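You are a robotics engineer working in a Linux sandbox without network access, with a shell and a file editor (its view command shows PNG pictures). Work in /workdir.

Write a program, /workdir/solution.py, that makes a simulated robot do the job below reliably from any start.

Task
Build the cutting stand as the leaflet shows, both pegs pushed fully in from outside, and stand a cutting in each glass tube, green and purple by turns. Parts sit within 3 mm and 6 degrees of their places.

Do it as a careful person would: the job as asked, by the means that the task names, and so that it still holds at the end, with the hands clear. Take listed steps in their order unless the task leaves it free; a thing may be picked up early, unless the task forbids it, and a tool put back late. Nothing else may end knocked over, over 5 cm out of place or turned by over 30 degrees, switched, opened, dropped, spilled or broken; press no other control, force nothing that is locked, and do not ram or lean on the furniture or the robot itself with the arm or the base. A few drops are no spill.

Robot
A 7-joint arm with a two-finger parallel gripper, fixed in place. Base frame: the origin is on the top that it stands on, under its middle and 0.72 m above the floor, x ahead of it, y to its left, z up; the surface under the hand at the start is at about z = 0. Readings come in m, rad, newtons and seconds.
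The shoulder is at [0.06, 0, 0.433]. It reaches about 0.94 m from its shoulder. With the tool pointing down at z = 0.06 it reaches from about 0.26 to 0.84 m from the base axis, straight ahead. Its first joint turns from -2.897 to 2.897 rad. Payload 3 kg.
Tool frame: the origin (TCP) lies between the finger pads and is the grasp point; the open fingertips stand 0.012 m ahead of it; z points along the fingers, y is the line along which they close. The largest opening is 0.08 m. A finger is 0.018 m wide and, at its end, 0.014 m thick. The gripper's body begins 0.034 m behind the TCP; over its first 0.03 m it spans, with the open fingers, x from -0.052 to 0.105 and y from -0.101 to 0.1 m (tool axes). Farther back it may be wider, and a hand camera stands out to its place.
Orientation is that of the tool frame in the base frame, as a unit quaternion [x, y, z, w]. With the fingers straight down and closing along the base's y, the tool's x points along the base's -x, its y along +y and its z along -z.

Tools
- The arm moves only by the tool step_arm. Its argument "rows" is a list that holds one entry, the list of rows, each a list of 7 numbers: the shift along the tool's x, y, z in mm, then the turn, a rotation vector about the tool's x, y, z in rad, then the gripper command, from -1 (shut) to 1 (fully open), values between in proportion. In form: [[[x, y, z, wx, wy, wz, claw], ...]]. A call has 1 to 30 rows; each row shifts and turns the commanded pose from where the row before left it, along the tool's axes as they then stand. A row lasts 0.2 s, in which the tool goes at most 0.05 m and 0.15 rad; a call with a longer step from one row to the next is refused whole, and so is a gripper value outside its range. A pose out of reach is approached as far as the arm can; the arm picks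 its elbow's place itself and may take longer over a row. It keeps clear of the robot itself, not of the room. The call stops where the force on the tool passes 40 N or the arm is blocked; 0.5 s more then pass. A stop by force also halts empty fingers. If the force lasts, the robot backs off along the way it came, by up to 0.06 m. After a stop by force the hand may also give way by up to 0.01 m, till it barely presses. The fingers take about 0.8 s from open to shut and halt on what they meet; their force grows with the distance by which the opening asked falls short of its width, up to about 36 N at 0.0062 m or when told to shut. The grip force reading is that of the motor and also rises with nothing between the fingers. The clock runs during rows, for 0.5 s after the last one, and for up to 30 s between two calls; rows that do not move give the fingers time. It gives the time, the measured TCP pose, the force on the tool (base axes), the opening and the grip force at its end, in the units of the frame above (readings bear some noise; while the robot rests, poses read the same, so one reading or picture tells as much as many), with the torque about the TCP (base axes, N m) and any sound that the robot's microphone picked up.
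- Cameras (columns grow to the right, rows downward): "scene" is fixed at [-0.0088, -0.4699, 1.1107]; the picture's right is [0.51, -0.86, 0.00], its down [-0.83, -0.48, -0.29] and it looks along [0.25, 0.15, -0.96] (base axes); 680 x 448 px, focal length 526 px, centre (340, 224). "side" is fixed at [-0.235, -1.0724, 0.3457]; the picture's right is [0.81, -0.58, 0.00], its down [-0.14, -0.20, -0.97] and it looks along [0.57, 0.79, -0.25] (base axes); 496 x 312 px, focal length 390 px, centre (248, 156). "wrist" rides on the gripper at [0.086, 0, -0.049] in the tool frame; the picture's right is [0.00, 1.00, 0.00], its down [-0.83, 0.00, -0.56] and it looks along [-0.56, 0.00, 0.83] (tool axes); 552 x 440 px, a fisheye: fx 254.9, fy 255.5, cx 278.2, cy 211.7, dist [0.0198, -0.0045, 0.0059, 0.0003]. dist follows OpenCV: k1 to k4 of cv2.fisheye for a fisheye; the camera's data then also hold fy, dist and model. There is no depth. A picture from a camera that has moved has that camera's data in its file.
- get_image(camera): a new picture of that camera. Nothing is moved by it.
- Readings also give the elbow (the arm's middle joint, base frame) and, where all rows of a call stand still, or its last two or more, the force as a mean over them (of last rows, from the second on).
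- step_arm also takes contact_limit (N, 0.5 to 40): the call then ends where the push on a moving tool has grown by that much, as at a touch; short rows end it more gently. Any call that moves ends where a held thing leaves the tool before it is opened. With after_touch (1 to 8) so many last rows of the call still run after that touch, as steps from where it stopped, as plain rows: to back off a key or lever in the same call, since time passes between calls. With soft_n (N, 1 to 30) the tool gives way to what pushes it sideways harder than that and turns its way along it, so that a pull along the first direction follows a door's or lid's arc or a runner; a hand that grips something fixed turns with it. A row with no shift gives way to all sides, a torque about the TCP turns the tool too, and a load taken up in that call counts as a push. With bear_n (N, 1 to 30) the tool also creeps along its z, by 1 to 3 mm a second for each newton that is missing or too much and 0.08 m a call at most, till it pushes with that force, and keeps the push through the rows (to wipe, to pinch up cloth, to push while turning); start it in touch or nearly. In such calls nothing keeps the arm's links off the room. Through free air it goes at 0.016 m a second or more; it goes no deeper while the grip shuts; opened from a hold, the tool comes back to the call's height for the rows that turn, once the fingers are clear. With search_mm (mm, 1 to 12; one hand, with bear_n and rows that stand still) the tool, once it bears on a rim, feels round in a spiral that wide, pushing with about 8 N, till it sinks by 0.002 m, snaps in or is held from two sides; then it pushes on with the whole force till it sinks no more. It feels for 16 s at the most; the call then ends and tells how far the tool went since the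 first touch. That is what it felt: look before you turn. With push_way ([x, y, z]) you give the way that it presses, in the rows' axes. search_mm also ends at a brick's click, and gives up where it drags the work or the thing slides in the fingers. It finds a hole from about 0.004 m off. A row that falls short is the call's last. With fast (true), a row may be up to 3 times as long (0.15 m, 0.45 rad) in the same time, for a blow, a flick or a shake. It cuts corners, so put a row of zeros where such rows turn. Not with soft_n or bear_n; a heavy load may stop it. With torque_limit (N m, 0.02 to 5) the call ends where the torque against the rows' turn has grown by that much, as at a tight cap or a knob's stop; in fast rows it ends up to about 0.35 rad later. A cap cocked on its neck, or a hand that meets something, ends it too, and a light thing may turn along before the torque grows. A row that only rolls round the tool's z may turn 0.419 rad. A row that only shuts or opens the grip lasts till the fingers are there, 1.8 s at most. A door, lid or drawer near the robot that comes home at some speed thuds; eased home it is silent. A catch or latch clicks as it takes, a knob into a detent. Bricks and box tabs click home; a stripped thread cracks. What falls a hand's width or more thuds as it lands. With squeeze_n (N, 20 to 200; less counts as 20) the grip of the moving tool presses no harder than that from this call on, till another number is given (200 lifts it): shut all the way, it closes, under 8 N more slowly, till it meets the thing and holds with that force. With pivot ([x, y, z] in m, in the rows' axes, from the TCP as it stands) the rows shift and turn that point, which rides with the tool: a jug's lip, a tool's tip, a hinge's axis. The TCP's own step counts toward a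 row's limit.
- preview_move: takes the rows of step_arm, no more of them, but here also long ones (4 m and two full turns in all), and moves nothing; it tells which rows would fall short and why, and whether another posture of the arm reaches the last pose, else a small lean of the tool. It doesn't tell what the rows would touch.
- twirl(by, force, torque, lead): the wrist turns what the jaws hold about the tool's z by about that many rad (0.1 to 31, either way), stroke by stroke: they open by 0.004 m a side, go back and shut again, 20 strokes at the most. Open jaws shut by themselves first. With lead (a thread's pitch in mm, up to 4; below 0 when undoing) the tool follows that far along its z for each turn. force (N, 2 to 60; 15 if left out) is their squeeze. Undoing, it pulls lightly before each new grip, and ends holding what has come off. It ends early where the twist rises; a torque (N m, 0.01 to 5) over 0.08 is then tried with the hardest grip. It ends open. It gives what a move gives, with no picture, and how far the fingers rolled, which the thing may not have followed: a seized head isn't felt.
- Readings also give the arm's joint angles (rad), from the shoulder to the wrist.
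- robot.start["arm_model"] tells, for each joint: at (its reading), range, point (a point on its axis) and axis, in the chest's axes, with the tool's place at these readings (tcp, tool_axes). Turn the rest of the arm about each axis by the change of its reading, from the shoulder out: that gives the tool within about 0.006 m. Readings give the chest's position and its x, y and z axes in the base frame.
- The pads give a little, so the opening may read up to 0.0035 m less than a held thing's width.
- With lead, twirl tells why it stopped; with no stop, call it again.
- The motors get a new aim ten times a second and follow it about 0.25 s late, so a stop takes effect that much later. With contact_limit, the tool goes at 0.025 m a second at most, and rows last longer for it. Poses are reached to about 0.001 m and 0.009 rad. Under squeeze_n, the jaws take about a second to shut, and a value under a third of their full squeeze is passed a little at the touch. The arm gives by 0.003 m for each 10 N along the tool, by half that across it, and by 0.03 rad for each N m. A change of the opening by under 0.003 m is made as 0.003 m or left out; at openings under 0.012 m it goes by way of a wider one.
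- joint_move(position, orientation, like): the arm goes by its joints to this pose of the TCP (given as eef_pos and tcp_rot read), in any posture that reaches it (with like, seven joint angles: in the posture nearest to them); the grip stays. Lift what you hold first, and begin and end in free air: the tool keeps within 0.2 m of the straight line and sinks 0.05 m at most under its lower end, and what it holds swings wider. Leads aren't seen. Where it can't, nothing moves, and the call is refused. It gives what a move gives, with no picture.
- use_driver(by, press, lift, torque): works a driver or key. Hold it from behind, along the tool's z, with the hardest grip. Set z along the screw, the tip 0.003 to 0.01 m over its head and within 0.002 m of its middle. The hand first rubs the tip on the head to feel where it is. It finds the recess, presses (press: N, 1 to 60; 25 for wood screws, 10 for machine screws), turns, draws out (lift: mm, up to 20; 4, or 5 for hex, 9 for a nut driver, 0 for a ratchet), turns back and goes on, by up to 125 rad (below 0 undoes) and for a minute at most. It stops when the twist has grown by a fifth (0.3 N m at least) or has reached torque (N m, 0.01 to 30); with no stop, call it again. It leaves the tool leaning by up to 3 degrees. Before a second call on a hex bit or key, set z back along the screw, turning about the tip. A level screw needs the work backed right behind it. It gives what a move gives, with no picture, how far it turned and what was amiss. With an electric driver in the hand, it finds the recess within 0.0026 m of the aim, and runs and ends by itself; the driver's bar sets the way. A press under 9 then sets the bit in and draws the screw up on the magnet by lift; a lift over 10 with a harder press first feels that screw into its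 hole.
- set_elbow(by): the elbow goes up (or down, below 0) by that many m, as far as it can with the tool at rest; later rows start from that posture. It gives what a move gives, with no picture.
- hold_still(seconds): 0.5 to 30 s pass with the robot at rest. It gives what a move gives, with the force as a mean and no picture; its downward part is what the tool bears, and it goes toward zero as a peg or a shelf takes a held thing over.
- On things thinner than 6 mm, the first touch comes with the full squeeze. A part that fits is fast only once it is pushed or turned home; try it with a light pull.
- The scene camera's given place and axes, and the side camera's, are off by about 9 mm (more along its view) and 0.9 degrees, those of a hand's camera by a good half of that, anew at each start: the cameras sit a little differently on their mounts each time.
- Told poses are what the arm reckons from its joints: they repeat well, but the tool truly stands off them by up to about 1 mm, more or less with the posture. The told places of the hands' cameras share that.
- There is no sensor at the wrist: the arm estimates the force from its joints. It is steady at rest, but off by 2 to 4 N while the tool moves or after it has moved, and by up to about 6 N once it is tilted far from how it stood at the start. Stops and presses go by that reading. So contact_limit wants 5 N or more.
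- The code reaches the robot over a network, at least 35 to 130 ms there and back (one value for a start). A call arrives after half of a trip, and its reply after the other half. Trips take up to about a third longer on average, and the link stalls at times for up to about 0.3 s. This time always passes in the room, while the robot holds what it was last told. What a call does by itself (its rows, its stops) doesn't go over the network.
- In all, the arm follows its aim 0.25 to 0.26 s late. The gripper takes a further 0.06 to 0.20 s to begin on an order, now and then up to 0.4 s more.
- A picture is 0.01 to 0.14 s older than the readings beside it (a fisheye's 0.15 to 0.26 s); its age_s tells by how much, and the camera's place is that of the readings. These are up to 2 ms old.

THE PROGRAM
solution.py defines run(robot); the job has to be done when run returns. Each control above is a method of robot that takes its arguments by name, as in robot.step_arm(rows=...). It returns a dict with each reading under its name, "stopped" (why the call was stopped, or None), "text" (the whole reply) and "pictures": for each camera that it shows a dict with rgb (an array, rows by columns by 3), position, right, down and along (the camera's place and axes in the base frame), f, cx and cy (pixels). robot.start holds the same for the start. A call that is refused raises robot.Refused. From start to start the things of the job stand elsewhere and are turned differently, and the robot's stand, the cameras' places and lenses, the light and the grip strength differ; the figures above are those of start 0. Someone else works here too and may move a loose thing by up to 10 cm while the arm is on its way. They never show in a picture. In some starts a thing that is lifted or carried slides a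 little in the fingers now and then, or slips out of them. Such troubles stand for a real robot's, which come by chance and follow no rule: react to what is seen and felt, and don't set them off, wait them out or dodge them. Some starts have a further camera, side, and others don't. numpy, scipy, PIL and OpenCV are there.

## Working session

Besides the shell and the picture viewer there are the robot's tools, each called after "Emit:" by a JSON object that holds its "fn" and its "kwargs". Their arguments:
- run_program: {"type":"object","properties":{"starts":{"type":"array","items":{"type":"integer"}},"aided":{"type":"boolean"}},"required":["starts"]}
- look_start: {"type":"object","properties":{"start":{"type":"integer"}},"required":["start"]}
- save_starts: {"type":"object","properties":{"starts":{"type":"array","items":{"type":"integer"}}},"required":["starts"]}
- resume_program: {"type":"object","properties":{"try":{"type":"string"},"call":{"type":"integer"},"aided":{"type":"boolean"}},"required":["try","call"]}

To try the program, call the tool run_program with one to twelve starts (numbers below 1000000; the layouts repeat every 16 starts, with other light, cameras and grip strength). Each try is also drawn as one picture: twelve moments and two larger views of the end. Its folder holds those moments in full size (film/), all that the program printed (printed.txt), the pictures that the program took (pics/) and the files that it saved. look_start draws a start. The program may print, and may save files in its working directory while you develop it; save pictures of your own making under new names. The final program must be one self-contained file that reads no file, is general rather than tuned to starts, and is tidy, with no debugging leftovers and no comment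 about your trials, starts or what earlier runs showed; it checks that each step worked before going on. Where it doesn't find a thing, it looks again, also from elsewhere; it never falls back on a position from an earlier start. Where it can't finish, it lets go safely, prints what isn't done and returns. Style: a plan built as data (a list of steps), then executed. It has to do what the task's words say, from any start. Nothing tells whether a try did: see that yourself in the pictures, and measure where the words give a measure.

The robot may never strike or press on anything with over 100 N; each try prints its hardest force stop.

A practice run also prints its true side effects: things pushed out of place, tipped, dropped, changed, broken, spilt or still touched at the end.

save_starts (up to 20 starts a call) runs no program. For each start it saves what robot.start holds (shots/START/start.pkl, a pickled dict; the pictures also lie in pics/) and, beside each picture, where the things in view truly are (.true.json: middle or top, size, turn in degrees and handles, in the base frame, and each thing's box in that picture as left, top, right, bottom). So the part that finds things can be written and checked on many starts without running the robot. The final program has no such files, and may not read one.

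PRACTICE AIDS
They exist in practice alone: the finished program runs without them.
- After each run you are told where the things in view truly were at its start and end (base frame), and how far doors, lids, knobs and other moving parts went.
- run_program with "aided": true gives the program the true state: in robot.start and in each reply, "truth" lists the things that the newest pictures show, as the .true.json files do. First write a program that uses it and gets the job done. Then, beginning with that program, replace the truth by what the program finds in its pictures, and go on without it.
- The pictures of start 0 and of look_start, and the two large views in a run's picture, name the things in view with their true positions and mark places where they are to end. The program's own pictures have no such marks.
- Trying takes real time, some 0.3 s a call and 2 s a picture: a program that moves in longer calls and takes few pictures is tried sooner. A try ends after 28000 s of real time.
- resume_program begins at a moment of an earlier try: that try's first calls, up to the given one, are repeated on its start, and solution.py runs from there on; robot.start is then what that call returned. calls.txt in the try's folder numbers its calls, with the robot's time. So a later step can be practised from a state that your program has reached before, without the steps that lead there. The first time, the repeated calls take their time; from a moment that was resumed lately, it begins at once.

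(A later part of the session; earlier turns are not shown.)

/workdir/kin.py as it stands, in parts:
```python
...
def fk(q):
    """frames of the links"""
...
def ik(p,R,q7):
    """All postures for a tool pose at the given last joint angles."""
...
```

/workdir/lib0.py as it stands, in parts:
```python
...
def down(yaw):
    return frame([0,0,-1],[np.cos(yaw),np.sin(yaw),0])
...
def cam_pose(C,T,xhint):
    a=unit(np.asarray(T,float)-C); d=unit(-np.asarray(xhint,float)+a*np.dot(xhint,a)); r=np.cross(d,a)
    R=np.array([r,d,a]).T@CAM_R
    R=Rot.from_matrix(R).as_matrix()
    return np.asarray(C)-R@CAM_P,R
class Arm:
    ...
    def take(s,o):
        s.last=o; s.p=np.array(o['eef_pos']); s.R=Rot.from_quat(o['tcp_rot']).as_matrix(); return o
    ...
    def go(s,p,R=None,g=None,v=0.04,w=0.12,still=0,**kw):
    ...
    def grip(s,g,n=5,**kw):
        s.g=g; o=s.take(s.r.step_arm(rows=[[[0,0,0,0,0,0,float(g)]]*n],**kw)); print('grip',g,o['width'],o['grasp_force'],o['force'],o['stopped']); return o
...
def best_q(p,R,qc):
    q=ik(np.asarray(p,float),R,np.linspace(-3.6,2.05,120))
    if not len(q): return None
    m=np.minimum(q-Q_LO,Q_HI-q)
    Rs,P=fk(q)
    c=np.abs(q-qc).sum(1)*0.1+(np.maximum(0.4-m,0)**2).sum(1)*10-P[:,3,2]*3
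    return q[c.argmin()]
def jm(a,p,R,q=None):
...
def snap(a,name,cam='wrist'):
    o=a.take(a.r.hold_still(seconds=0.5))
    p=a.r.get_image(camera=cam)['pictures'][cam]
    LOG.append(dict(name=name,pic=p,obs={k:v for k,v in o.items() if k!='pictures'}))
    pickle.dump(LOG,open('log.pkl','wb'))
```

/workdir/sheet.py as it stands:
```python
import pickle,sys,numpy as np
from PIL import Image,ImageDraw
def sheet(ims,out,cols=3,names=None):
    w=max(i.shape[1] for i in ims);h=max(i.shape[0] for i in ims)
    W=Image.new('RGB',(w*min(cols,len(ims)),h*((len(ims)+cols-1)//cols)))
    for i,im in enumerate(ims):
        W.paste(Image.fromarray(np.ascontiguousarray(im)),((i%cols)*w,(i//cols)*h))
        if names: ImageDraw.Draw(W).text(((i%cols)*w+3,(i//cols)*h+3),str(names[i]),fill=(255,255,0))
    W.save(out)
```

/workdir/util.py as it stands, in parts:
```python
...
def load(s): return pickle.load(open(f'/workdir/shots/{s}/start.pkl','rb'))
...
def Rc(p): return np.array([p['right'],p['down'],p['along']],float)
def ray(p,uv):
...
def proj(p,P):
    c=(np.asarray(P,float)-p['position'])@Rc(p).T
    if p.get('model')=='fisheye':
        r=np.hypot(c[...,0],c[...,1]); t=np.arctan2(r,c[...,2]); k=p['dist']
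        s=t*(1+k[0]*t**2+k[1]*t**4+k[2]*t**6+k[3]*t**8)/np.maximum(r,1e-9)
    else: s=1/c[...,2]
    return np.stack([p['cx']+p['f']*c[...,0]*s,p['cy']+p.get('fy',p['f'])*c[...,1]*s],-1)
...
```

View /workdir/v/a.png

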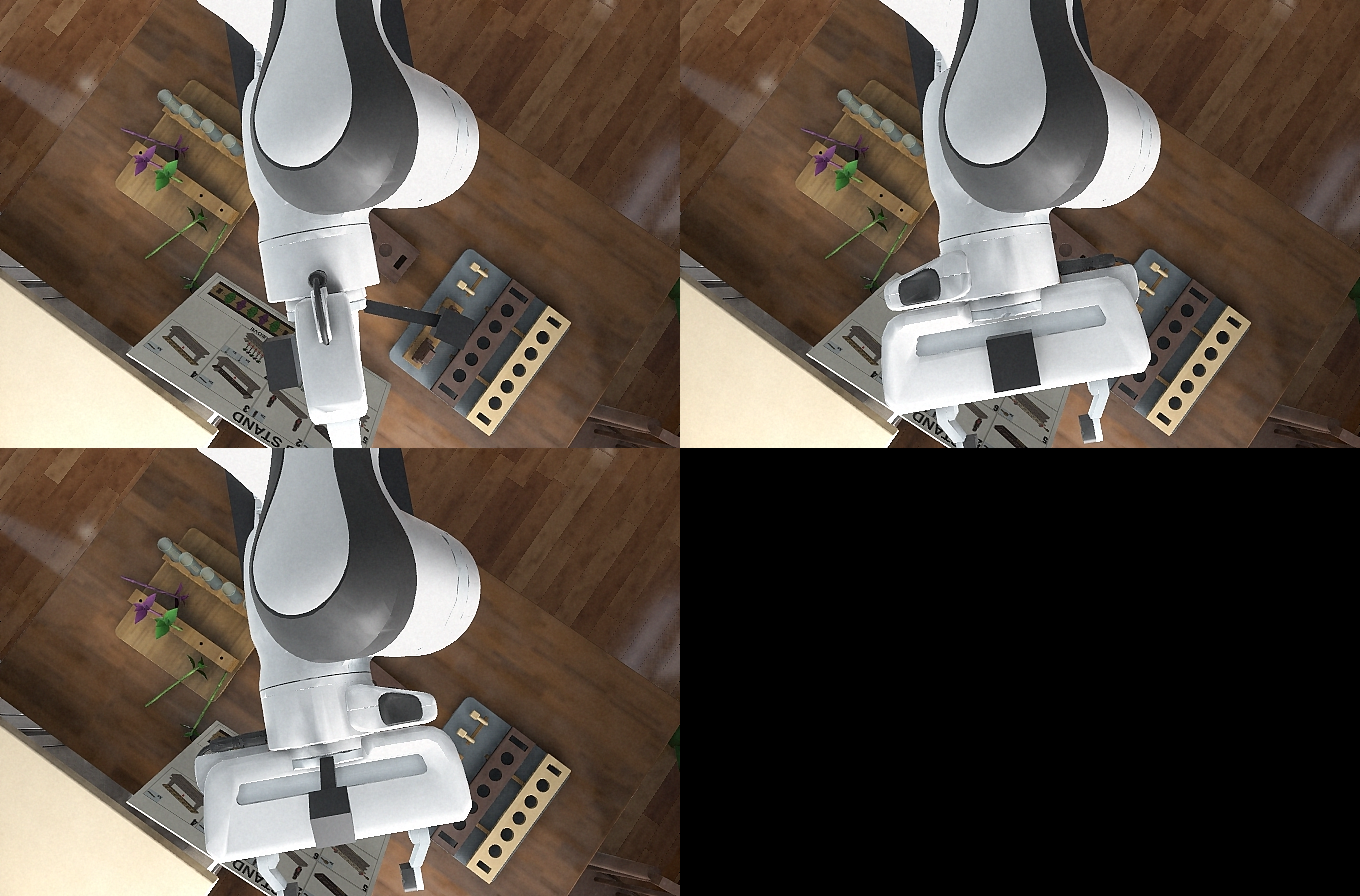

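```bash
cd /workdir; cat >> util.py <<'EOF'
from scipy.spatial.transform import Rotation as Rot
from PIL import ImageDraw
def ortho(p,O,ex,ey,xr,yr,res,grid=None,gain=1.0):
    """image with columns along ex and rows along ey; ranges in mm"""
    xs=np.arange(xr[0],xr[1],res);ys=np.arange(yr[0],yr[1],res)
    X,Y=np.meshgrid(xs,ys)
    P=np.asarray(O)+(X[...,None]*np.asarray(ex)+Y[...,None]*np.asarray(ey))/1000
    uv=proj(p,P).astype(np.float32)
    im=cv2.remap(p['rgb'],uv[...,0],uv[...,1],cv2.INTER_CUBIC)
    im=np.clip(im.astype(float)*gain,0,255).astype(np.uint8)
    if grid:
        I=Image.fromarray(im);D=ImageDraw.Draw(I,'RGBA')
        for x in np.arange(np.ceil(xr[0]/grid)*grid,xr[1],grid):
            c=(x-xr[0])/res; D.line([(c,0),(c,len(ys))],fill=(0,255,255,50)); D.text((c+1,0),f'{x:.0f}',fill=(255,255,0))
        for y in np.arange(np.ceil(yr[0]/grid)*grid,yr[1],grid):
            c=(y-yr[0])/res; D.line([(0,c),(len(xs),c)],fill=(0,255,255,50)); D.text((0,c),f'{y:.0f}',fill=(255,255,0))
        im=np.array(I)
    return im
def tool(o): return np.array(o['eef_pos']),Rot.from_quat(o['tcp_rot']).as_matrix()
EOF
python3 -c "
from sheet import *
from util import *
np.set_printoptions(precision=4,suppress=True,linewidth=160)
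L=pickle.load(open('runs/003_start7/log.pkl','rb'))
p,R=tool(L[0]['obs']); a=ortho(L[0]['pic'],p,R[:,0],R[:,2],(-130,130),(-280,20),0.5,20)
p,R=tool(L[1]['obs']); b=ortho(L[1]['pic'],p,R[:,1],R[:,2],(-130,130),(-280,20),0.5,20)
p,R=tool(L[2]['obs']); c=ortho(L[2]['pic'],p,R[:,1],R[:,2],(-130,130),(-280,20),0.5,20)
sheet([a,b,c],'v/a.png',3)
sheet([l['pic']['rgb'][::-1,::-1] for l in L[3:12]],'v/b.png',3,range(3,12))
sheet([l['pic']['rgb'][::-1,::-1] for l in L[12:21]],'v/c.png',3,range(12,21))
for l in L[3:]:
    c=l['pic'];p,R=tool(l['obs'])
    print(R.T@(c['position']-p),(Rc(c)@R).ravel(),c['age_s'])
"
```

```text
[ 0.0869  0.     -0.0495] [ 0.0001  1.      0.0001 -0.8264  0.0001 -0.5631 -0.5631 -0.      0.8264] 0.173
[ 0.086  -0.0011 -0.0495] [ 0.0005  0.9999 -0.0018 -0.827  -0.0005 -0.5623 -0.5624  0.0018  0.8269] 0.191
[ 0.0863 -0.001  -0.0493] [-0.0013  1.0001 -0.0012 -0.827  -0.0017 -0.5622 -0.5622  0.0004  0.827 ] 0.183
[ 0.0854  0.0002 -0.0499] [-0.0026  1.     -0.0014 -0.8272 -0.003  -0.5619 -0.5619 -0.0003  0.8272] 0.182
[ 0.087   0.0003 -0.0489] [-0.0011  1.      0.0001 -0.8272 -0.0009 -0.5619 -0.562  -0.0006  0.8272] 0.181
[ 0.0871  0.0001 -0.0495] [-0.0008  0.9999 -0.001  -0.8262 -0.0012 -0.5634 -0.5634  0.0004  0.8261] 0.18
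[ 0.0862 -0.001  -0.0493] [-0.0015  1.0001 -0.0018 -0.8264 -0.0023 -0.5631 -0.5631  0.0007  0.8264] 0.181
[ 0.0864 -0.001  -0.0495] [ 0.0008  1.0001 -0.0013 -0.8268 -0.0001 -0.5625 -0.5625  0.0016  0.8268] 0.169
[ 0.0865 -0.001  -0.0495] [ 0.0009  1.     -0.0006 -0.8257  0.0004 -0.5641 -0.564   0.001   0.8257] 0.165
[ 0.0856 -0.0007 -0.0493] [-0.      1.0001  0.0005 -0.8273  0.0002 -0.5618 -0.5617 -0.0004  0.8273] 0.169
[ 0.0867 -0.0001 -0.05  ] [-0.0015  1.      0.0006 -0.8267 -0.0009 -0.5626 -0.5628 -0.0012  0.8266] 0.166
[ 0.0859 -0.0009 -0.0497] [-0.0007  1.     -0.0002 -0.8272 -0.0006 -0.562  -0.562  -0.0002  0.8271] 0.17
[ 0.0872 -0.0001 -0.0492] [ 0.0006  1.      0.0002 -0.8258  0.0007 -0.5638 -0.5639  0.0001  0.8258] 0.165
[ 0.0865 -0.0008 -0.0498] [-0.0009  1.0001  0.0003 -0.8269 -0.0005 -0.5624 -0.5623 -0.0008  0.8269] 0.167
[ 0.0863 -0.001  -0.0495] [ 0.0007  1.0001 -0.0011 -0.8268 -0.0001 -0.5625 -0.5624  0.0013  0.8268] 0.17
[ 0.0866 -0.0009 -0.0491] [-0.0007  1.     -0.0011 -0.826  -0.0012 -0.5637 -0.5637  0.0005  0.826 ] 0.165
[ 0.086  -0.0012 -0.0493] [-0.0011  1.     -0.0007 -0.8264 -0.0013 -0.5629 -0.563   0.0001  0.8265] 0.194
[ 0.0851  0.     -0.0495] [-0.0016  1.      0.0006 -0.8272 -0.0011 -0.562  -0.562  -0.0014  0.8271] 0.193
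[ 0.087   0.0001 -0.049 ] [-0.0021  1.0001 -0.0005 -0.8278 -0.0021 -0.5611 -0.5611 -0.0007  0.8278] 0.173
[ 0.0873 -0.0001 -0.0487] [-0.0005  1.     -0.0012 -0.826  -0.0011 -0.5637 -0.5637  0.0008  0.826 ] 0.182
[ 0.0872  0.     -0.0487] [-0.0004  0.9999 -0.0012 -0.826  -0.001  -0.5637 -0.5637  0.0008  0.826 ] 0.177
[ 0.0872  0.     -0.0487] [-0.0004  0.9999 -0.0012 -0.826  -0.001  -0.5637 -0.5637  0.0008  0.826 ] 0.185
[ 0.0872  0.     -0.0487] [-0.0004  0.9999 -0.0012 -0.826  -0.001  -0.5638 -0.5637  0.0008  0.826 ] 0.18
[ 0.0871  0.0001 -0.049 ] [-0.0008  1.     -0.0001 -0.8274 -0.0007 -0.5617 -0.5617 -0.0003  0.8274] 0.165
[ 0.0871  0.0001 -0.0489] [-0.0008  1.     -0.0001 -0.8273 -0.0008 -0.5617 -0.5617 -0.0003  0.8274] 0.193
```

View /workdir/v/a.png

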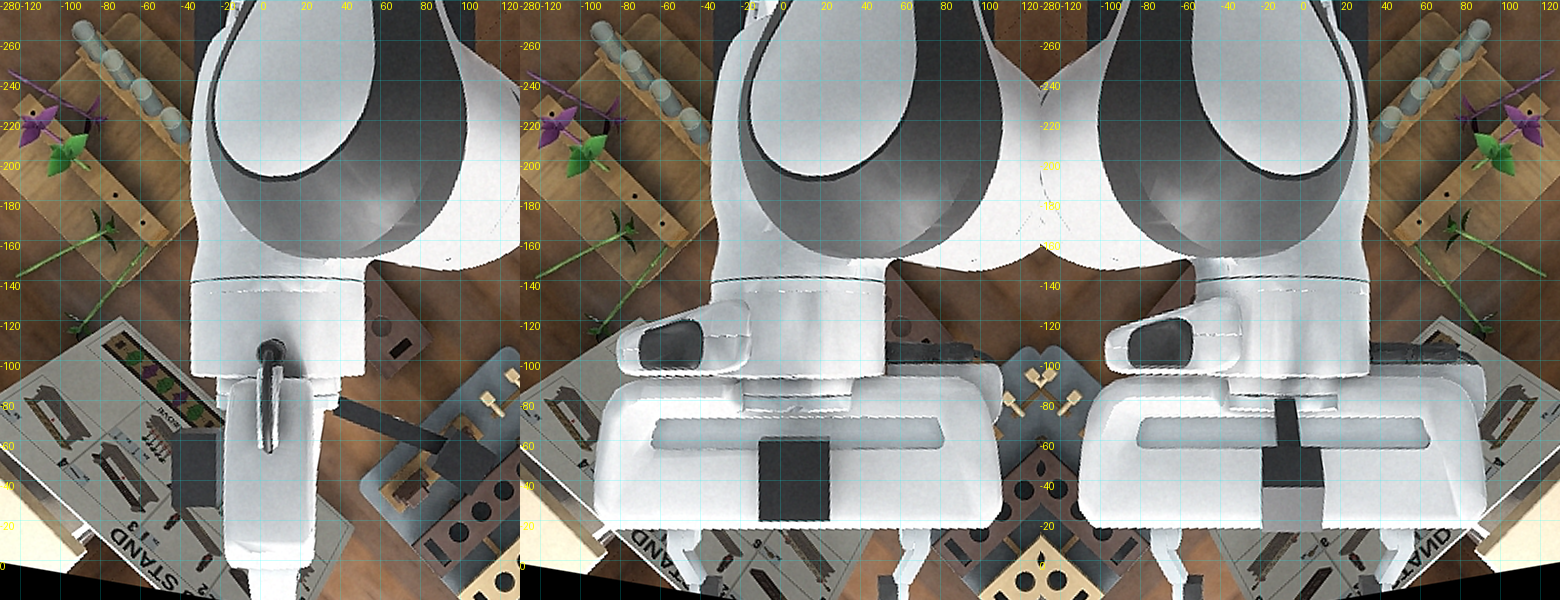

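View /workdir/v/b.png

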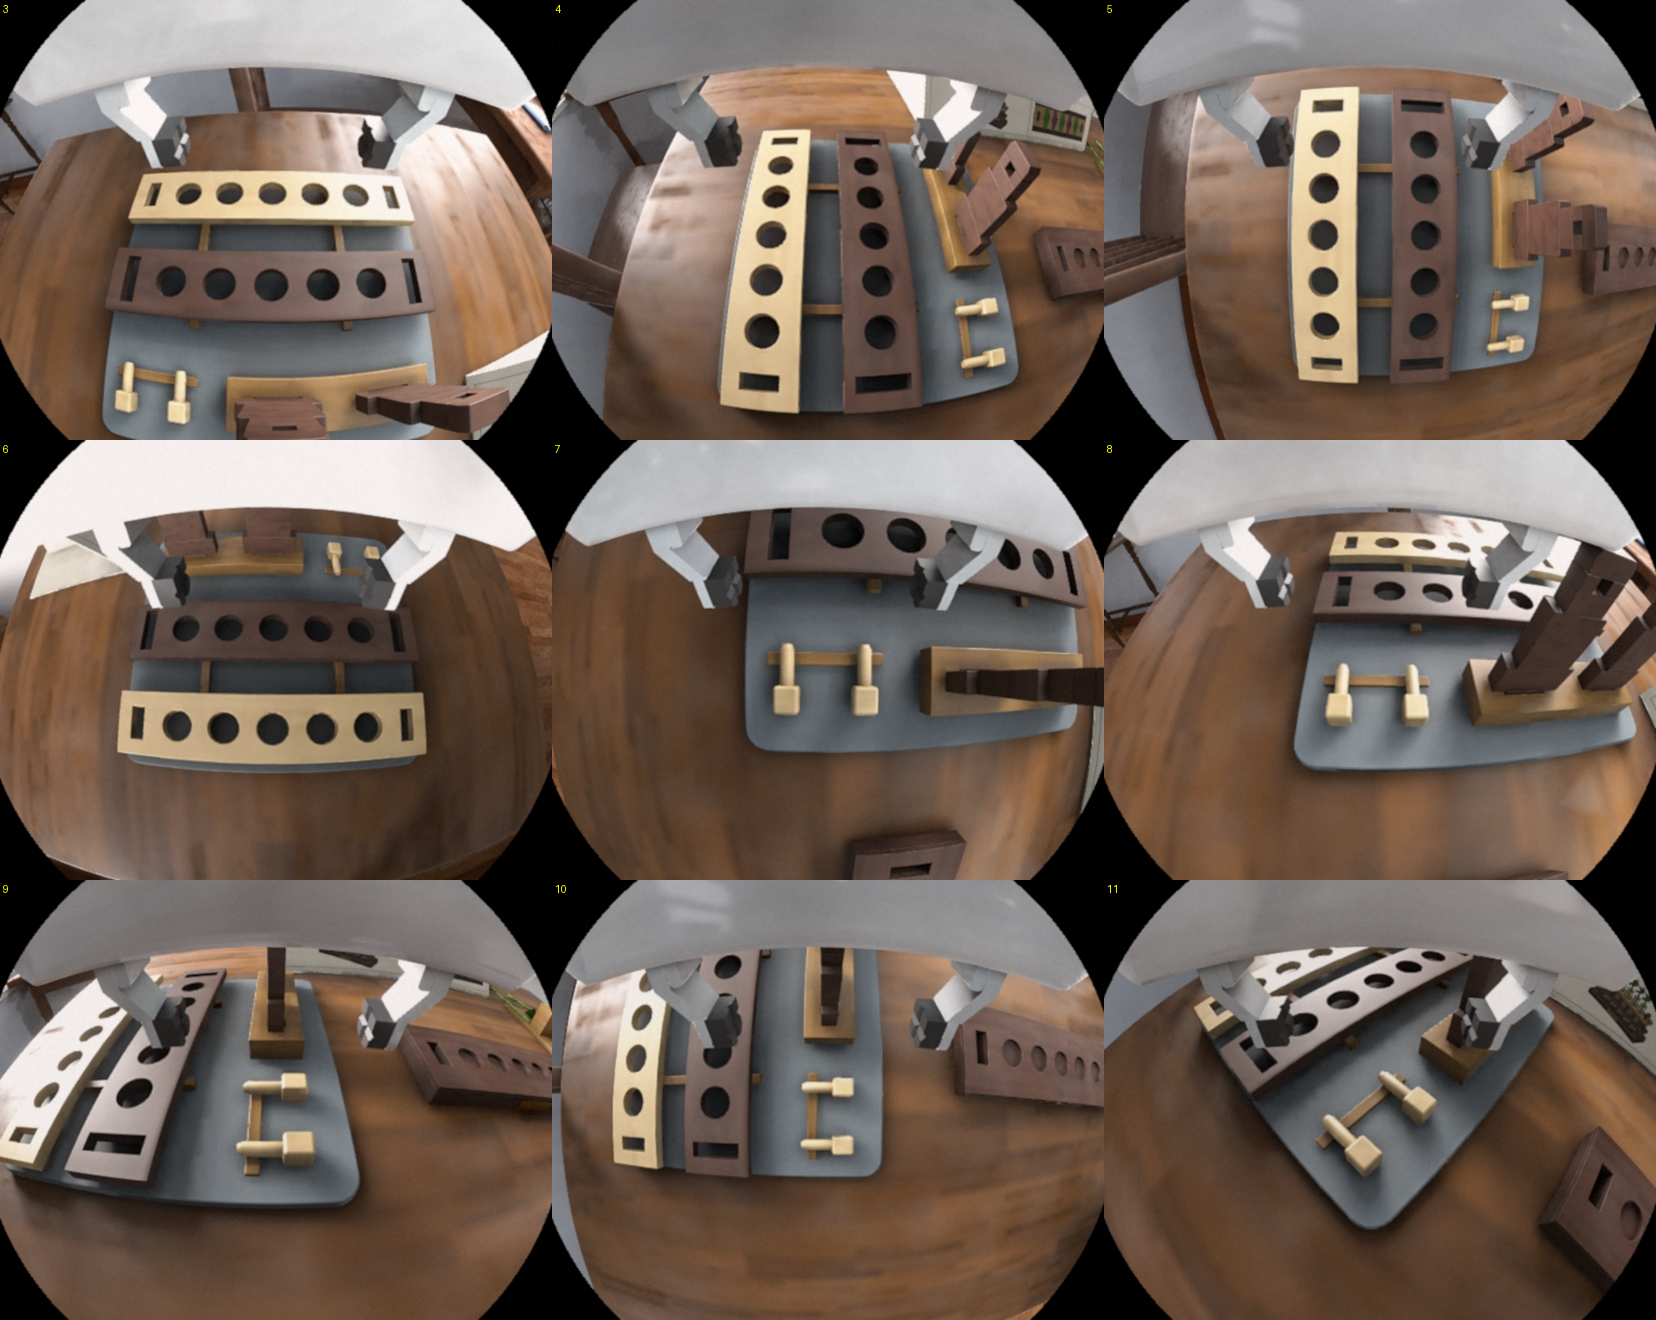

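View /workdir/v/c.png

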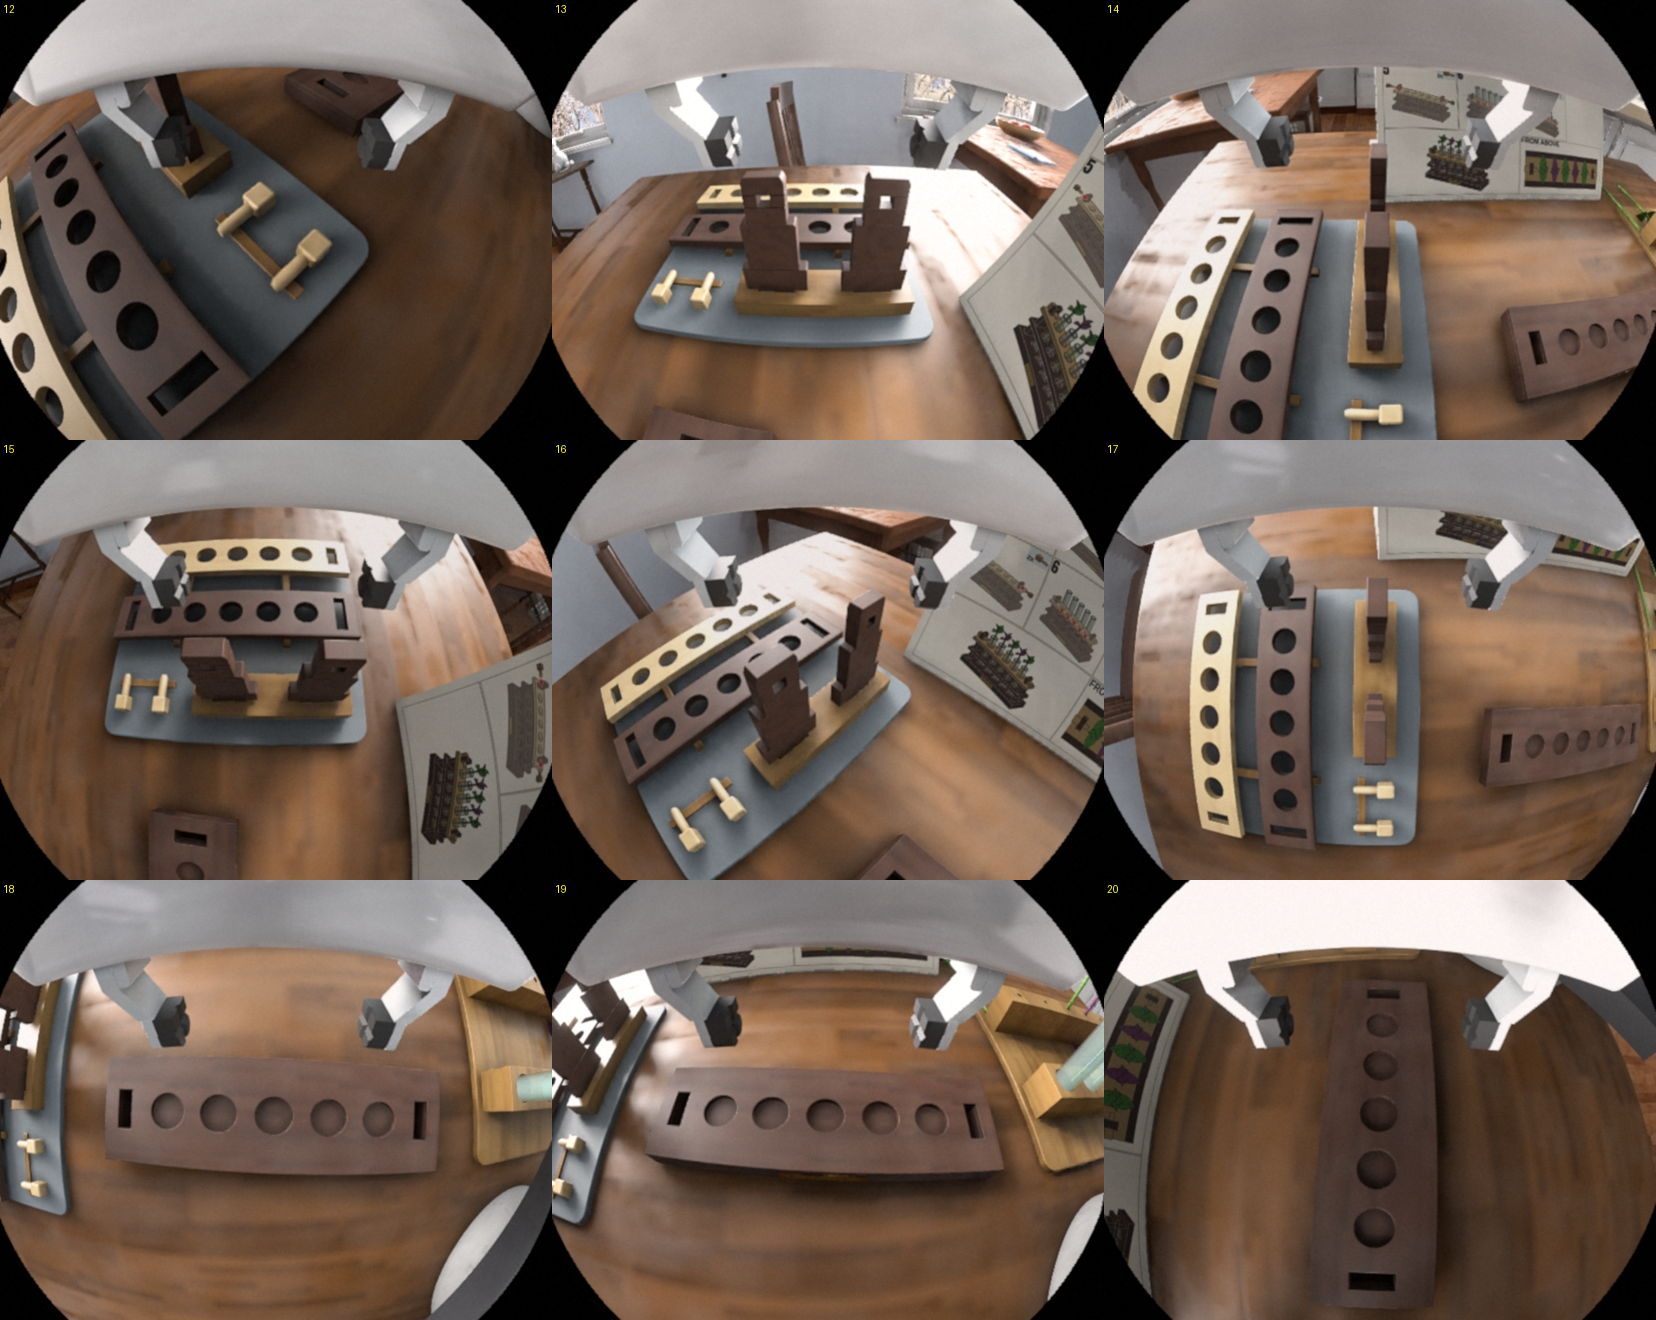

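```bash
cd /workdir; python3 -c "
from util import *
from kin import fk
np.set_printoptions(precision=4,suppress=True,linewidth=160)
L=pickle.load(open('runs/003_start7/log.pkl','rb'))
M=np.mean([Rc(l['pic'])@tool(l['obs'])[1] for l in L[3:]],0); print(M, np.degrees(np.arctan2(-M[2,0],M[2,2])))
t=np.radians(34.2); CR=np.array([[0,1,0],[-np.cos(t),0,-np.sin(t)],[-np.sin(t),0,np.cos(t)]])
for l in L[3:]:
    c=l['pic'];p,R=tool(l['obs']); R2=Rc(c).T@CR
    Rs,P=fk(l['obs']['joint angles'])
    print(l['name'],(c['position']-p-R2@[0.086,0,-0.0493])*1000,(P[6]-p)*1000,Rot.from_matrix(R2@R.T).as_rotvec()*1000,Rot.from_matrix(R2@Rs[6].T).as_rotvec()*1000)
for k in range(16):
    s=load(k);c=s['pictures']['wrist']; p,R=tool(s); R2=Rc(c).T@CR;Rs,P=fk(s['joint angles'])
    print(k,(c['position']-p-R2@[0.086,0,-0.0493])*1000,(P[6]-p)*1000,Rot.from_matrix(R2@R.T).as_rotvec()*1000)
"
```

```text
[[-0.0006  1.     -0.0006]
 [-0.8267 -0.0009 -0.5627]
 [-0.5627  0.0002  0.8267]] 34.24289087617384
rails_223_60 [-0.5979 -0.5136  0.3198] [0.2635 0.61   0.3405] [ 0.8033 -0.9546  0.0559] [ 0.1467 -0.4356 -1.0078]
rails_133_60 [-0.7395 -0.6793  0.2525] [-0.2466  0.3459  0.37  ] [ 1.0156 -1.5117  0.4254] [-0.2555 -1.3068  0.4828]
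rails_133_89 [-0.9596 -0.502   0.1634] [-0.5455 -0.0432 -0.4112] [ 0.1472 -0.3615 -1.7299] [ 0.1983 -2.3978 -0.8581]
rails_43_75 [-0.5103 -0.5907  0.3173] [ 0.5935 -0.6553  0.2645] [-0.199  -0.5324 -2.96  ] [ 0.7576 -0.2407  1.158 ]
peg_223_89 [-0.9262 -0.5822  0.2416] [-0.2167 -0.1168 -0.102 ] [-0.6137 -0.3138 -0.8739] [ 1.2074 -0.6209 -1.206 ]
peg_223_55 [-0.8086 -0.6733  0.2934] [-0.2323  0.3371 -0.216 ] [ 1.8189 -0.5119 -0.7684] [ 0.5982 -0.5873 -1.5169]
peg_133_50 [-0.8818 -0.5919  0.0918] [0.2563 0.2669 0.0951] [ 0.495  -2.2291 -1.3257] [ 0.2487  0.1724 -1.6067]
peg_133_89 [-0.7307 -0.4376  0.4155] [-0.6791 -0.3828 -0.4996] [ 0.6982 -1.4691 -0.088 ] [ 0.6487 -3.0721 -0.5635]
peg_178_60 [-0.4135 -0.9207  0.4053] [-0.7226  0.2913  0.1415] [ 0.5585 -2.4193  0.8541] [ 0.5879 -2.0675 -2.8336]
peg_88_65 [-0.7528 -0.2907 -0.1136] [ 0.8551 -0.1502  0.1951] [0.4373 0.4762 0.0078] [ 0.3002  1.6763 -1.3206]
ends_223_35 [-0.4984 -0.7719  0.4373] [-0.0422  0.0957  0.0717] [ 0.55   -0.5543 -1.6013] [ 0.6635 -0.3098 -1.2072]
ends_133_45 [-0.7411 -0.6576  0.4076] [0.4686 0.0887 0.0433] [ 0.3184 -0.1762 -0.6182] [-0.0065  0.0215 -0.3915]
ends_223_70 [-0.7266 -0.7631  0.3864] [-0.5332 -0.0751 -0.0901] [ 1.3883 -1.6963  0.6404] [ 0.901  -1.8801 -0.5499]
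ends_178_50 [-0.6117 -0.8965  0.5019] [ 0.0873 -0.3987 -0.2266] [-0.2514 -0.2865 -0.935 ] [ 0.6741 -1.1051 -1.1995]
ends_133_85 [-0.7091 -0.4915  0.3757] [-0.8364  0.7905 -0.1846] [ 0.5144 -1.271   0.0311] [ 0.8439 -2.6654 -2.9933]
base_133_89 [-0.9714 -0.3346  0.2763] [-0.663   0.163  -0.0491] [-1.1004 -1.719  -1.1709] [ 0.4266 -1.5521 -0.9264]
base_133_60 [-0.8558 -0.9272  0.0701] [-0.2122  0.0003 -0.1034] [-0.3067 -1.2231 -1.1144] [ 0.7644 -1.1373 -0.4928]
base_43_70 [-0.7489 -0.524   0.0153] [ 0.1878  0.2274 -0.1439] [ 0.8142  0.577  -1.4503] [ 0.1504 -0.8007 -1.3986]
base_223_89 [-0.7983 -0.8065  0.2632] [-0.0556 -0.5283 -0.0936] [-1.3473  0.4292 -2.0754] [ 1.7492 -0.544   0.8513]
fing1 [-0.8936 -0.8696  0.3155] [-0.0806  0.2989  0.5018] [ 1.8823 -0.8733 -1.0762] [ 0.5193 -1.0524 -3.9046]
fing0.5 [-0.8847 -0.7652  0.2155] [-0.0806  0.2989  0.5018] [ 1.8816 -0.9232 -1.0059] [ 0.5187 -1.1024 -3.8344]
fing0 [-0.8847 -0.7652  0.2155] [-0.0806  0.2989  0.5018] [ 1.8816 -0.9232 -1.0059] [ 0.5187 -1.1024 -3.8344]
fing-0.4 [-0.8847 -0.7652  0.2199] [-0.0806  0.2989  0.5018] [ 1.9156 -0.9599 -1.0059] [ 0.5527 -1.1391 -3.8344]
fing-0.7 [-0.8847 -0.7652  0.3199] [-0.0806  0.2989  0.6018] [-0.5656  0.1268 -0.716 ] [ 0.5527 -1.1391 -3.8683]
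fing-1 [-0.8847 -0.7696  0.2199] [-0.0806  0.2989  0.5018] [-0.5649  0.1269 -0.7528] [ 0.5534 -1.1391 -3.9051]
0 [-0.4109 -0.5426  0.3036] [ 0.0162 -0.0349  0.2083] [-1.292   0.0204  2.287 ]
1 [-0.6985  0.0897  0.1576] [-0.0345 -0.7573  0.1165] [ 0.7246  0.1113 -1.3999]
2 [ 0.9301 -0.7669 -1.5244] [-0.43   -0.5077  0.1219] [-2.4226  1.436   0.9333]
3 [-0.0292 -0.9063  0.1505] [-0.1006  0.6834  1.1567] [0.983  0.5794 0.5178]
4 [ 0.1895  0.7542 -0.1994] [-0.0671  0.1672 -0.4868] [-0.295   0.2996  0.4863]
5 [-0.6516  0.5494  0.1197] [-0.0467  0.7713 -0.3073] [-0.6132 -1.0876  0.6044]
6 [-0.7074  0.2231  0.1532] [ 0.0583 -0.0299  0.1345] [-0.4917 -1.8054 -1.7897]
7 [-0.8705 -0.8566  0.3563] [0.4868 0.053  0.2953] [ 1.4696 -0.6409 -1.1358]
8 [-0.5298 -0.3767  0.4224] [-0.1889 -0.0102 -0.0055] [ 1.0924 -1.4731 -0.3755]
9 [-0.1163  0.7477  0.1489] [ 0.2657  0.1913 -0.0323] [ 0.4897 -1.7229 -0.8917]
10 [ 0.1579  0.9414 -0.1478] [-0.3108  0.1499 -0.3104] [1.7105 0.8832 0.9398]
11 [0.8069 0.366  0.1122] [ 0.0808 -0.4207 -0.1991] [-0.0813 -0.1418  0.8019]
12 [-1.0157  0.6289 -0.1319] [-0.5804  0.5834  0.0838] [-0.4829  0.3582  1.4706]
13 [ 0.288  1.028 -0.16 ] [-0.3855 -0.4102 -0.8709] [ 0.7965  0.3352 -0.9234]
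14 [0.4702 0.8171 0.4313] [-0.6172  0.2357 -0.7484] [-0.46   -1.5013  0.4701]
15 [0.594  0.2335 0.3139] [ 0.6143 -0.5564  0.8324] [-0.5326  0.1623 -0.7206]
```

```bash
cd /workdir; cat > ba0.py <<'EOF'
from util import *
from sheet import sheet
from scipy.optimize import least_squares
np.set_printoptions(precision=4,suppress=True,linewidth=160)
L=pickle.load(open('runs/003_start7/log.pkl','rb'))
V=[l['pic'] for l in L[3:22]]
def fix(p,x):
    q=dict(p); R=Rc(p); q['position']=p['position']+R.T@x[:3]; R2=Rot.from_rotvec(x[3:6]).as_matrix().T@R
    q['right'],q['down'],q['along']=R2; return q
# match on the table plane through ortho views
sift=cv2.SIFT_create(contrastThreshold=0.01)
O=np.array([0.55,0.2,0.015]);ex=np.array([1.,0,0]);ey=np.array([0,-1.,0])
F=[]
for p in V:
    im=ortho(p,O,ex,ey,(-350,350),(-300,300),0.8); k,d=sift.detectAndCompute(cv2.cvtColor(im,cv2.COLOR_RGB2GRAY),None)
    xy=np.array([a.pt for a in k]); P=O+((xy[:,:1]*0.8-350)*ex+(xy[:,1:]*0.8-300)*ey)/1000; uv=proj(p,P)
    ok=(uv[:,1]<270)&(uv[:,1]>8)&(np.hypot(uv[:,0]-278,uv[:,1]-212)<255)
    F.append((P[ok],uv[ok],d[ok]))
M=[]
for i in range(len(V)):
    for j in range(i):
        if np.linalg.norm(V[i]['position']-V[j]['position'])<0.03: continue
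        D=np.linalg.norm(F[i][0][:,None]-F[j][0][None],axis=-1)<0.03
        S=np.sqrt(np.maximum(0,(F[i][2]**2).sum(1)[:,None]+(F[j][2]**2).sum(1)[None]-2*F[i][2]@F[j][2].T)); 
        b=S.argmin(1); s2=np.sort(S,1)
        for a in np.where((s2[:,0]<0.75*s2[:,1])&D[np.arange(len(b)),b])[0]: M.append((i,j,*F[i][1][a],*F[j][1][b[a]]))
M=np.array(M); print(len(M))
def res(x):
    W=[fix(p,x) for p in V]; out=np.zeros(len(M))
    d1=np.zeros((len(M),3));d2=d1.copy();c1=d1.copy();c2=d1.copy()
    for k,w in enumerate(W):
        m=M[:,0]==k; d1[m]=ray(w,M[m,2:4]);c1[m]=w['position']
        m=M[:,1]==k; d2[m]=ray(w,M[m,4:6]);c2[m]=w['position']
    n=np.cross(d1,d2); n/=np.linalg.norm(n,axis=1,keepdims=True)
    return ((c1-c2)*n).sum(1)*1000
r=least_squares(res,np.zeros(6),loss='cauchy',f_scale=2,x_scale=0.01); r=least_squares(res,r.x,loss='cauchy',f_scale=0.5,x_scale=0.01)
print(r.x,np.median(np.abs(r.fun)),np.median(np.abs(res(np.zeros(6)))))
np.save('cal7.npy',r.x)
W=[fix(p,r.x) for p in V]
def ax(a): a=np.radians(a); return np.array([np.cos(a),np.sin(a),0])
a=ortho(W[3-3],[0.621,0.264,0.025],ax(-47),ax(-137),(-150,150),(-125,40),0.25,10,1.4)
b=ortho(W[18-3],[0.346,0.054,0.022],ax(-139),ax(-229),(-150,150),(-50,50),0.25,10,1.4)
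Image.fromarray(np.vstack([a,b])).save('v/a.png')
a=ortho(W[13-3],np.array([0.559,0.199,0.0])+ax(-137)*.006,ax(-47),[0,0,-1],(-50,120),(-135,0),0.2,10,1.6)
b=ortho(W[7-3],[0.48,0.286,0.015],ax(-47),ax(-137),(-30,90),(-40,40),0.2,10,1.1)
sheet([a,b],'v/b.png',2)
EOF
python3 ba0.py
```

```text
1661
[ 0.0015  0.0042 -0.0117 -0.0056 -0.0093 -0.0051] 0.6001681750507846 2.482490632483056
```

View /workdir/v/a.png

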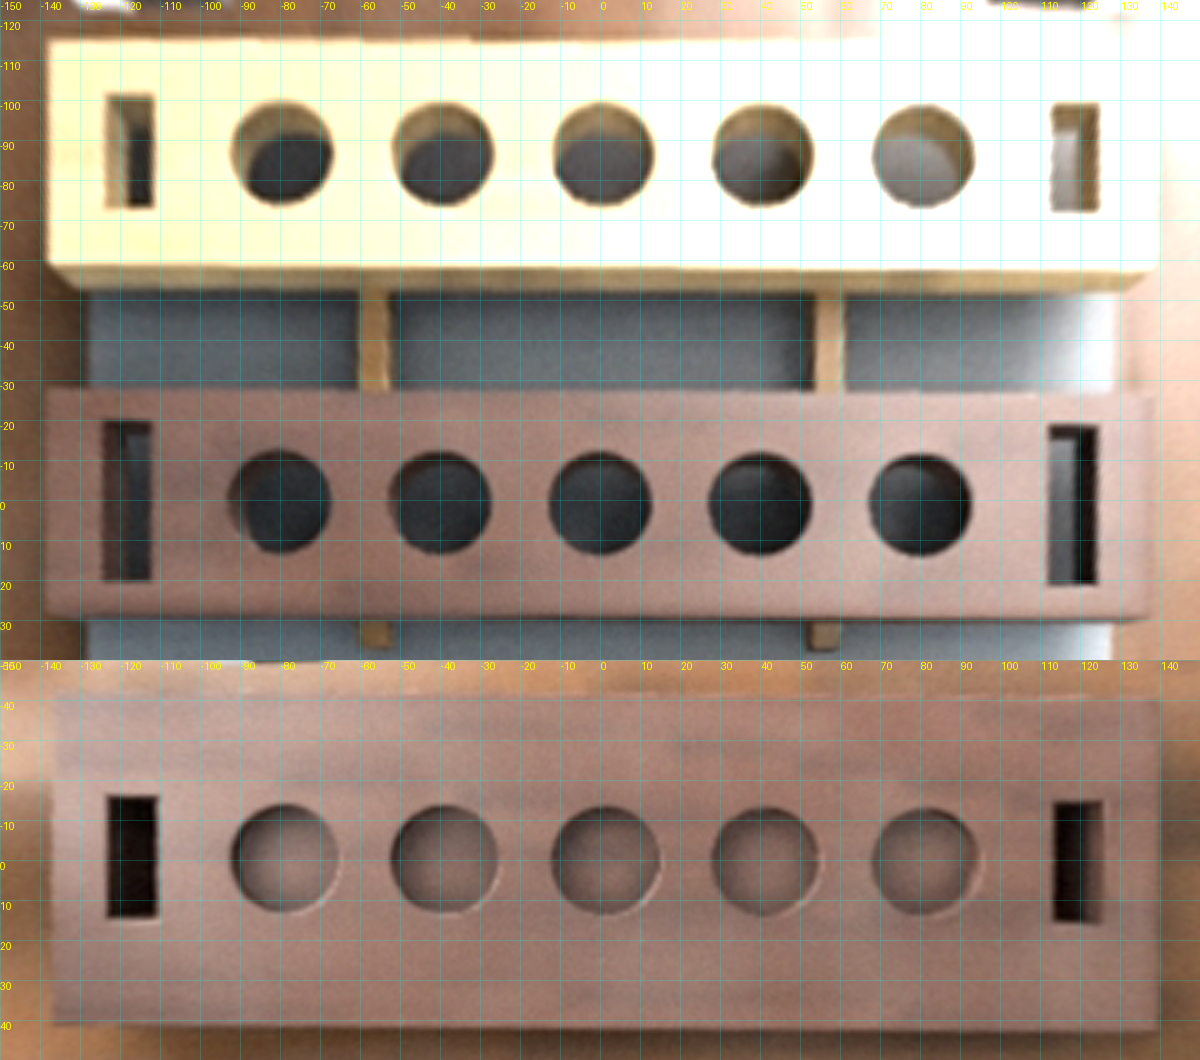

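View /workdir/v/b.png

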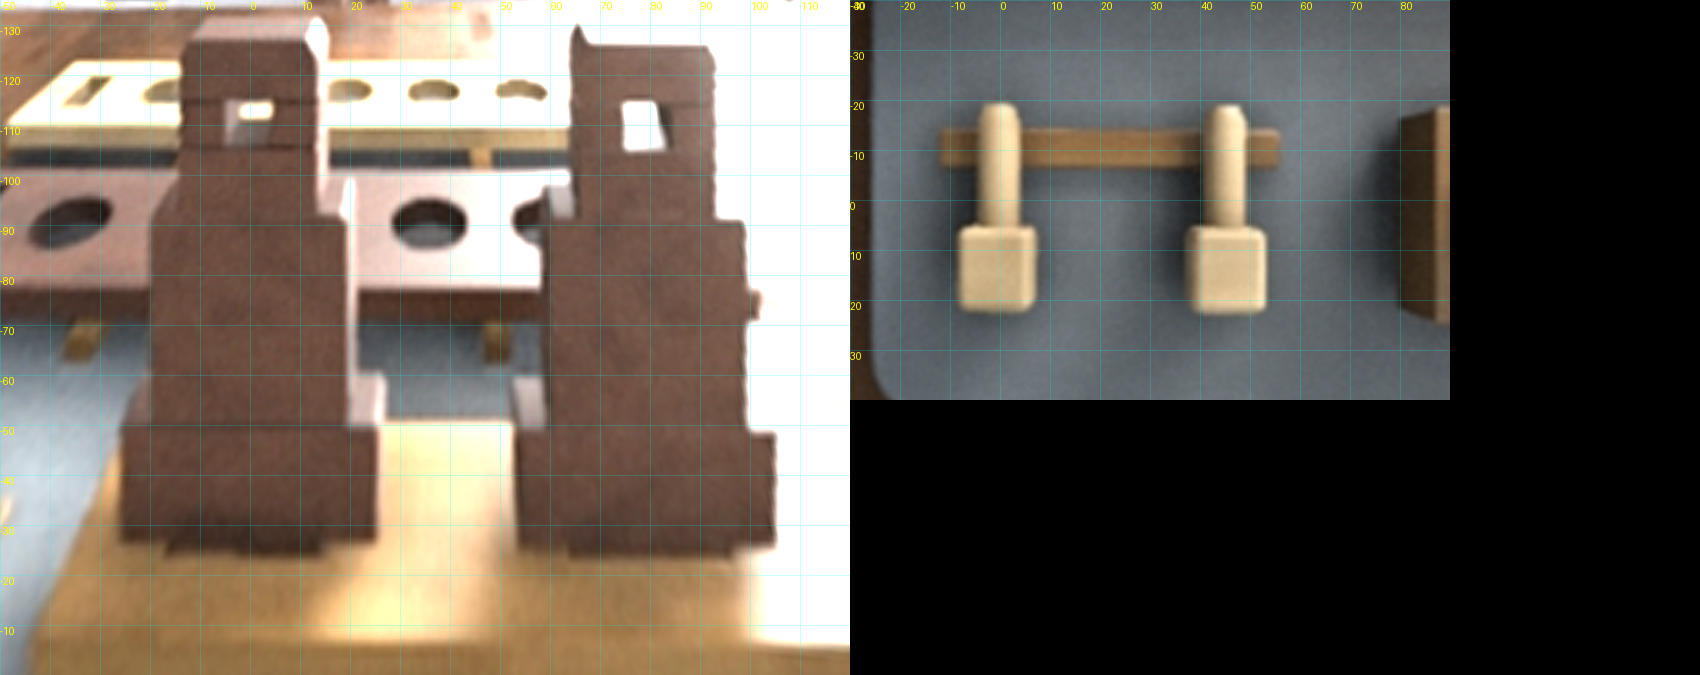

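```bash
cd /workdir; cat kin.py lib0.py > solution.py; cat >> solution.py <<'EOF'
def ring(a,name,T,dist,views,zsafe=0.3):
    T=np.array(T,float)
    for az,el in views:
        az,el=np.radians([az,el]); h=np.array([np.cos(az),np.sin(az),0])
        C=T+dist*(h*np.cos(el)+np.array([0,0,np.sin(el)]))
        p,R=cam_pose(C,T,h+np.array([0,0,-1e-3]) if el>1.2 else h*np.sin(el)-np.array([0,0,np.cos(el)]))
        q=best_q(p,R,np.array(a.last['joint angles']))
        if q is None: print('no ik',name,az,el); continue
        up=np.array([p[0],p[1],max(zsafe,p[2])]); qu=ik(up,R,np.linspace(-3.6,2.05,200))
        if not len(qu): continue
        qu=qu[np.abs(qu-q).sum(1).argmin()]
        if not jm(a,up,R,qu): continue
        a.go(p+[0,0,0.04],R); a.go(p,R,v=0.008); snap(a,f'{name}_{np.degrees(az):.0f}_{np.degrees(el):.0f}'); a.go(up,R)
def run(robot):
    a=Arm(robot)
    a.go([0.33,-0.2,0.33])
    p=np.array([0.3,-0.3,0.25]);R=down(np.pi)
    jm(a,p,R)
    def step(rows,tag):
        nonlocal p,R
        o=robot.step_arm(rows=[[[float(x) for x in r]+[1.0] for r in rows]])
        for r in rows:
            p=p+R@np.array(r[:3])/1000; R=R@Rot.from_rotvec(r[3:6]).as_matrix()
        a.take(o); print(tag,'err',(a.p-p)*1000,Rot.from_matrix(a.R@R.T).as_rotvec()*1000,o['force'],o['joint angles'],o['time_s'],o['stopped'])
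    Z=[0]*6
    step([Z],'still');step([Z]*5,'still5')
    for k in range(6): step([[0.2,0,0,0,0,0]],'x+.2')
    for k in range(6): step([[-0.2,0,0,0,0,0]],'x-.2')
    for k in range(4): step([[0,0.3,0,0,0,0]],'y+.3')
    for k in range(4): step([[0,0,0,0,0,0.002]],'rz+2')
    for k in range(4): step([[0,0,0,0,0.002,0]],'ry+2')
    step([[0,0,30,0,0,0]]*3,'down90');step([Z],'still');step([Z]*5,'still5');step([Z]*5,'still5')
    for k in range(4): step([[0,0,2,0,0,0]]*3,'down6')
    step([[0,0,-30,0,0,0]]*3,'up90');step([Z],'still');step([Z]*5,'still5')
    step([[0,30,0,0,0,0]]*3,'y90');step([Z],'still');step([Z]*5,'still5')
    o=robot.hold_still(seconds=3); print(o['text'])
    print(robot.preview_move(rows=[[[300,0,0,0,0,0,1]]])['text'])
    print(robot.preview_move(rows=[[[30,0,0,0,0,0,1]]]))
    ring(a,'stand',[0.332,-0.44,0.14],0.15,[(90,25),(135,40),(90,80)])
    ring(a,'stand2',[0.332,-0.54,0.14],0.15,[(180,30),(270,25),(180,80)])
    ring(a,'lie',[0.25,-0.7,0.01],0.17,[(270,60),(180,70),(225,50)])
    ring(a,'tubes',[0.215,-0.54,0.09],0.18,[(180,40),(180,85),(90,50)])
    for g in (1,0,-0.7):
        a.grip(g,2); snap(a,f'fing{g}')
EOF
```

```text
(no output)
```

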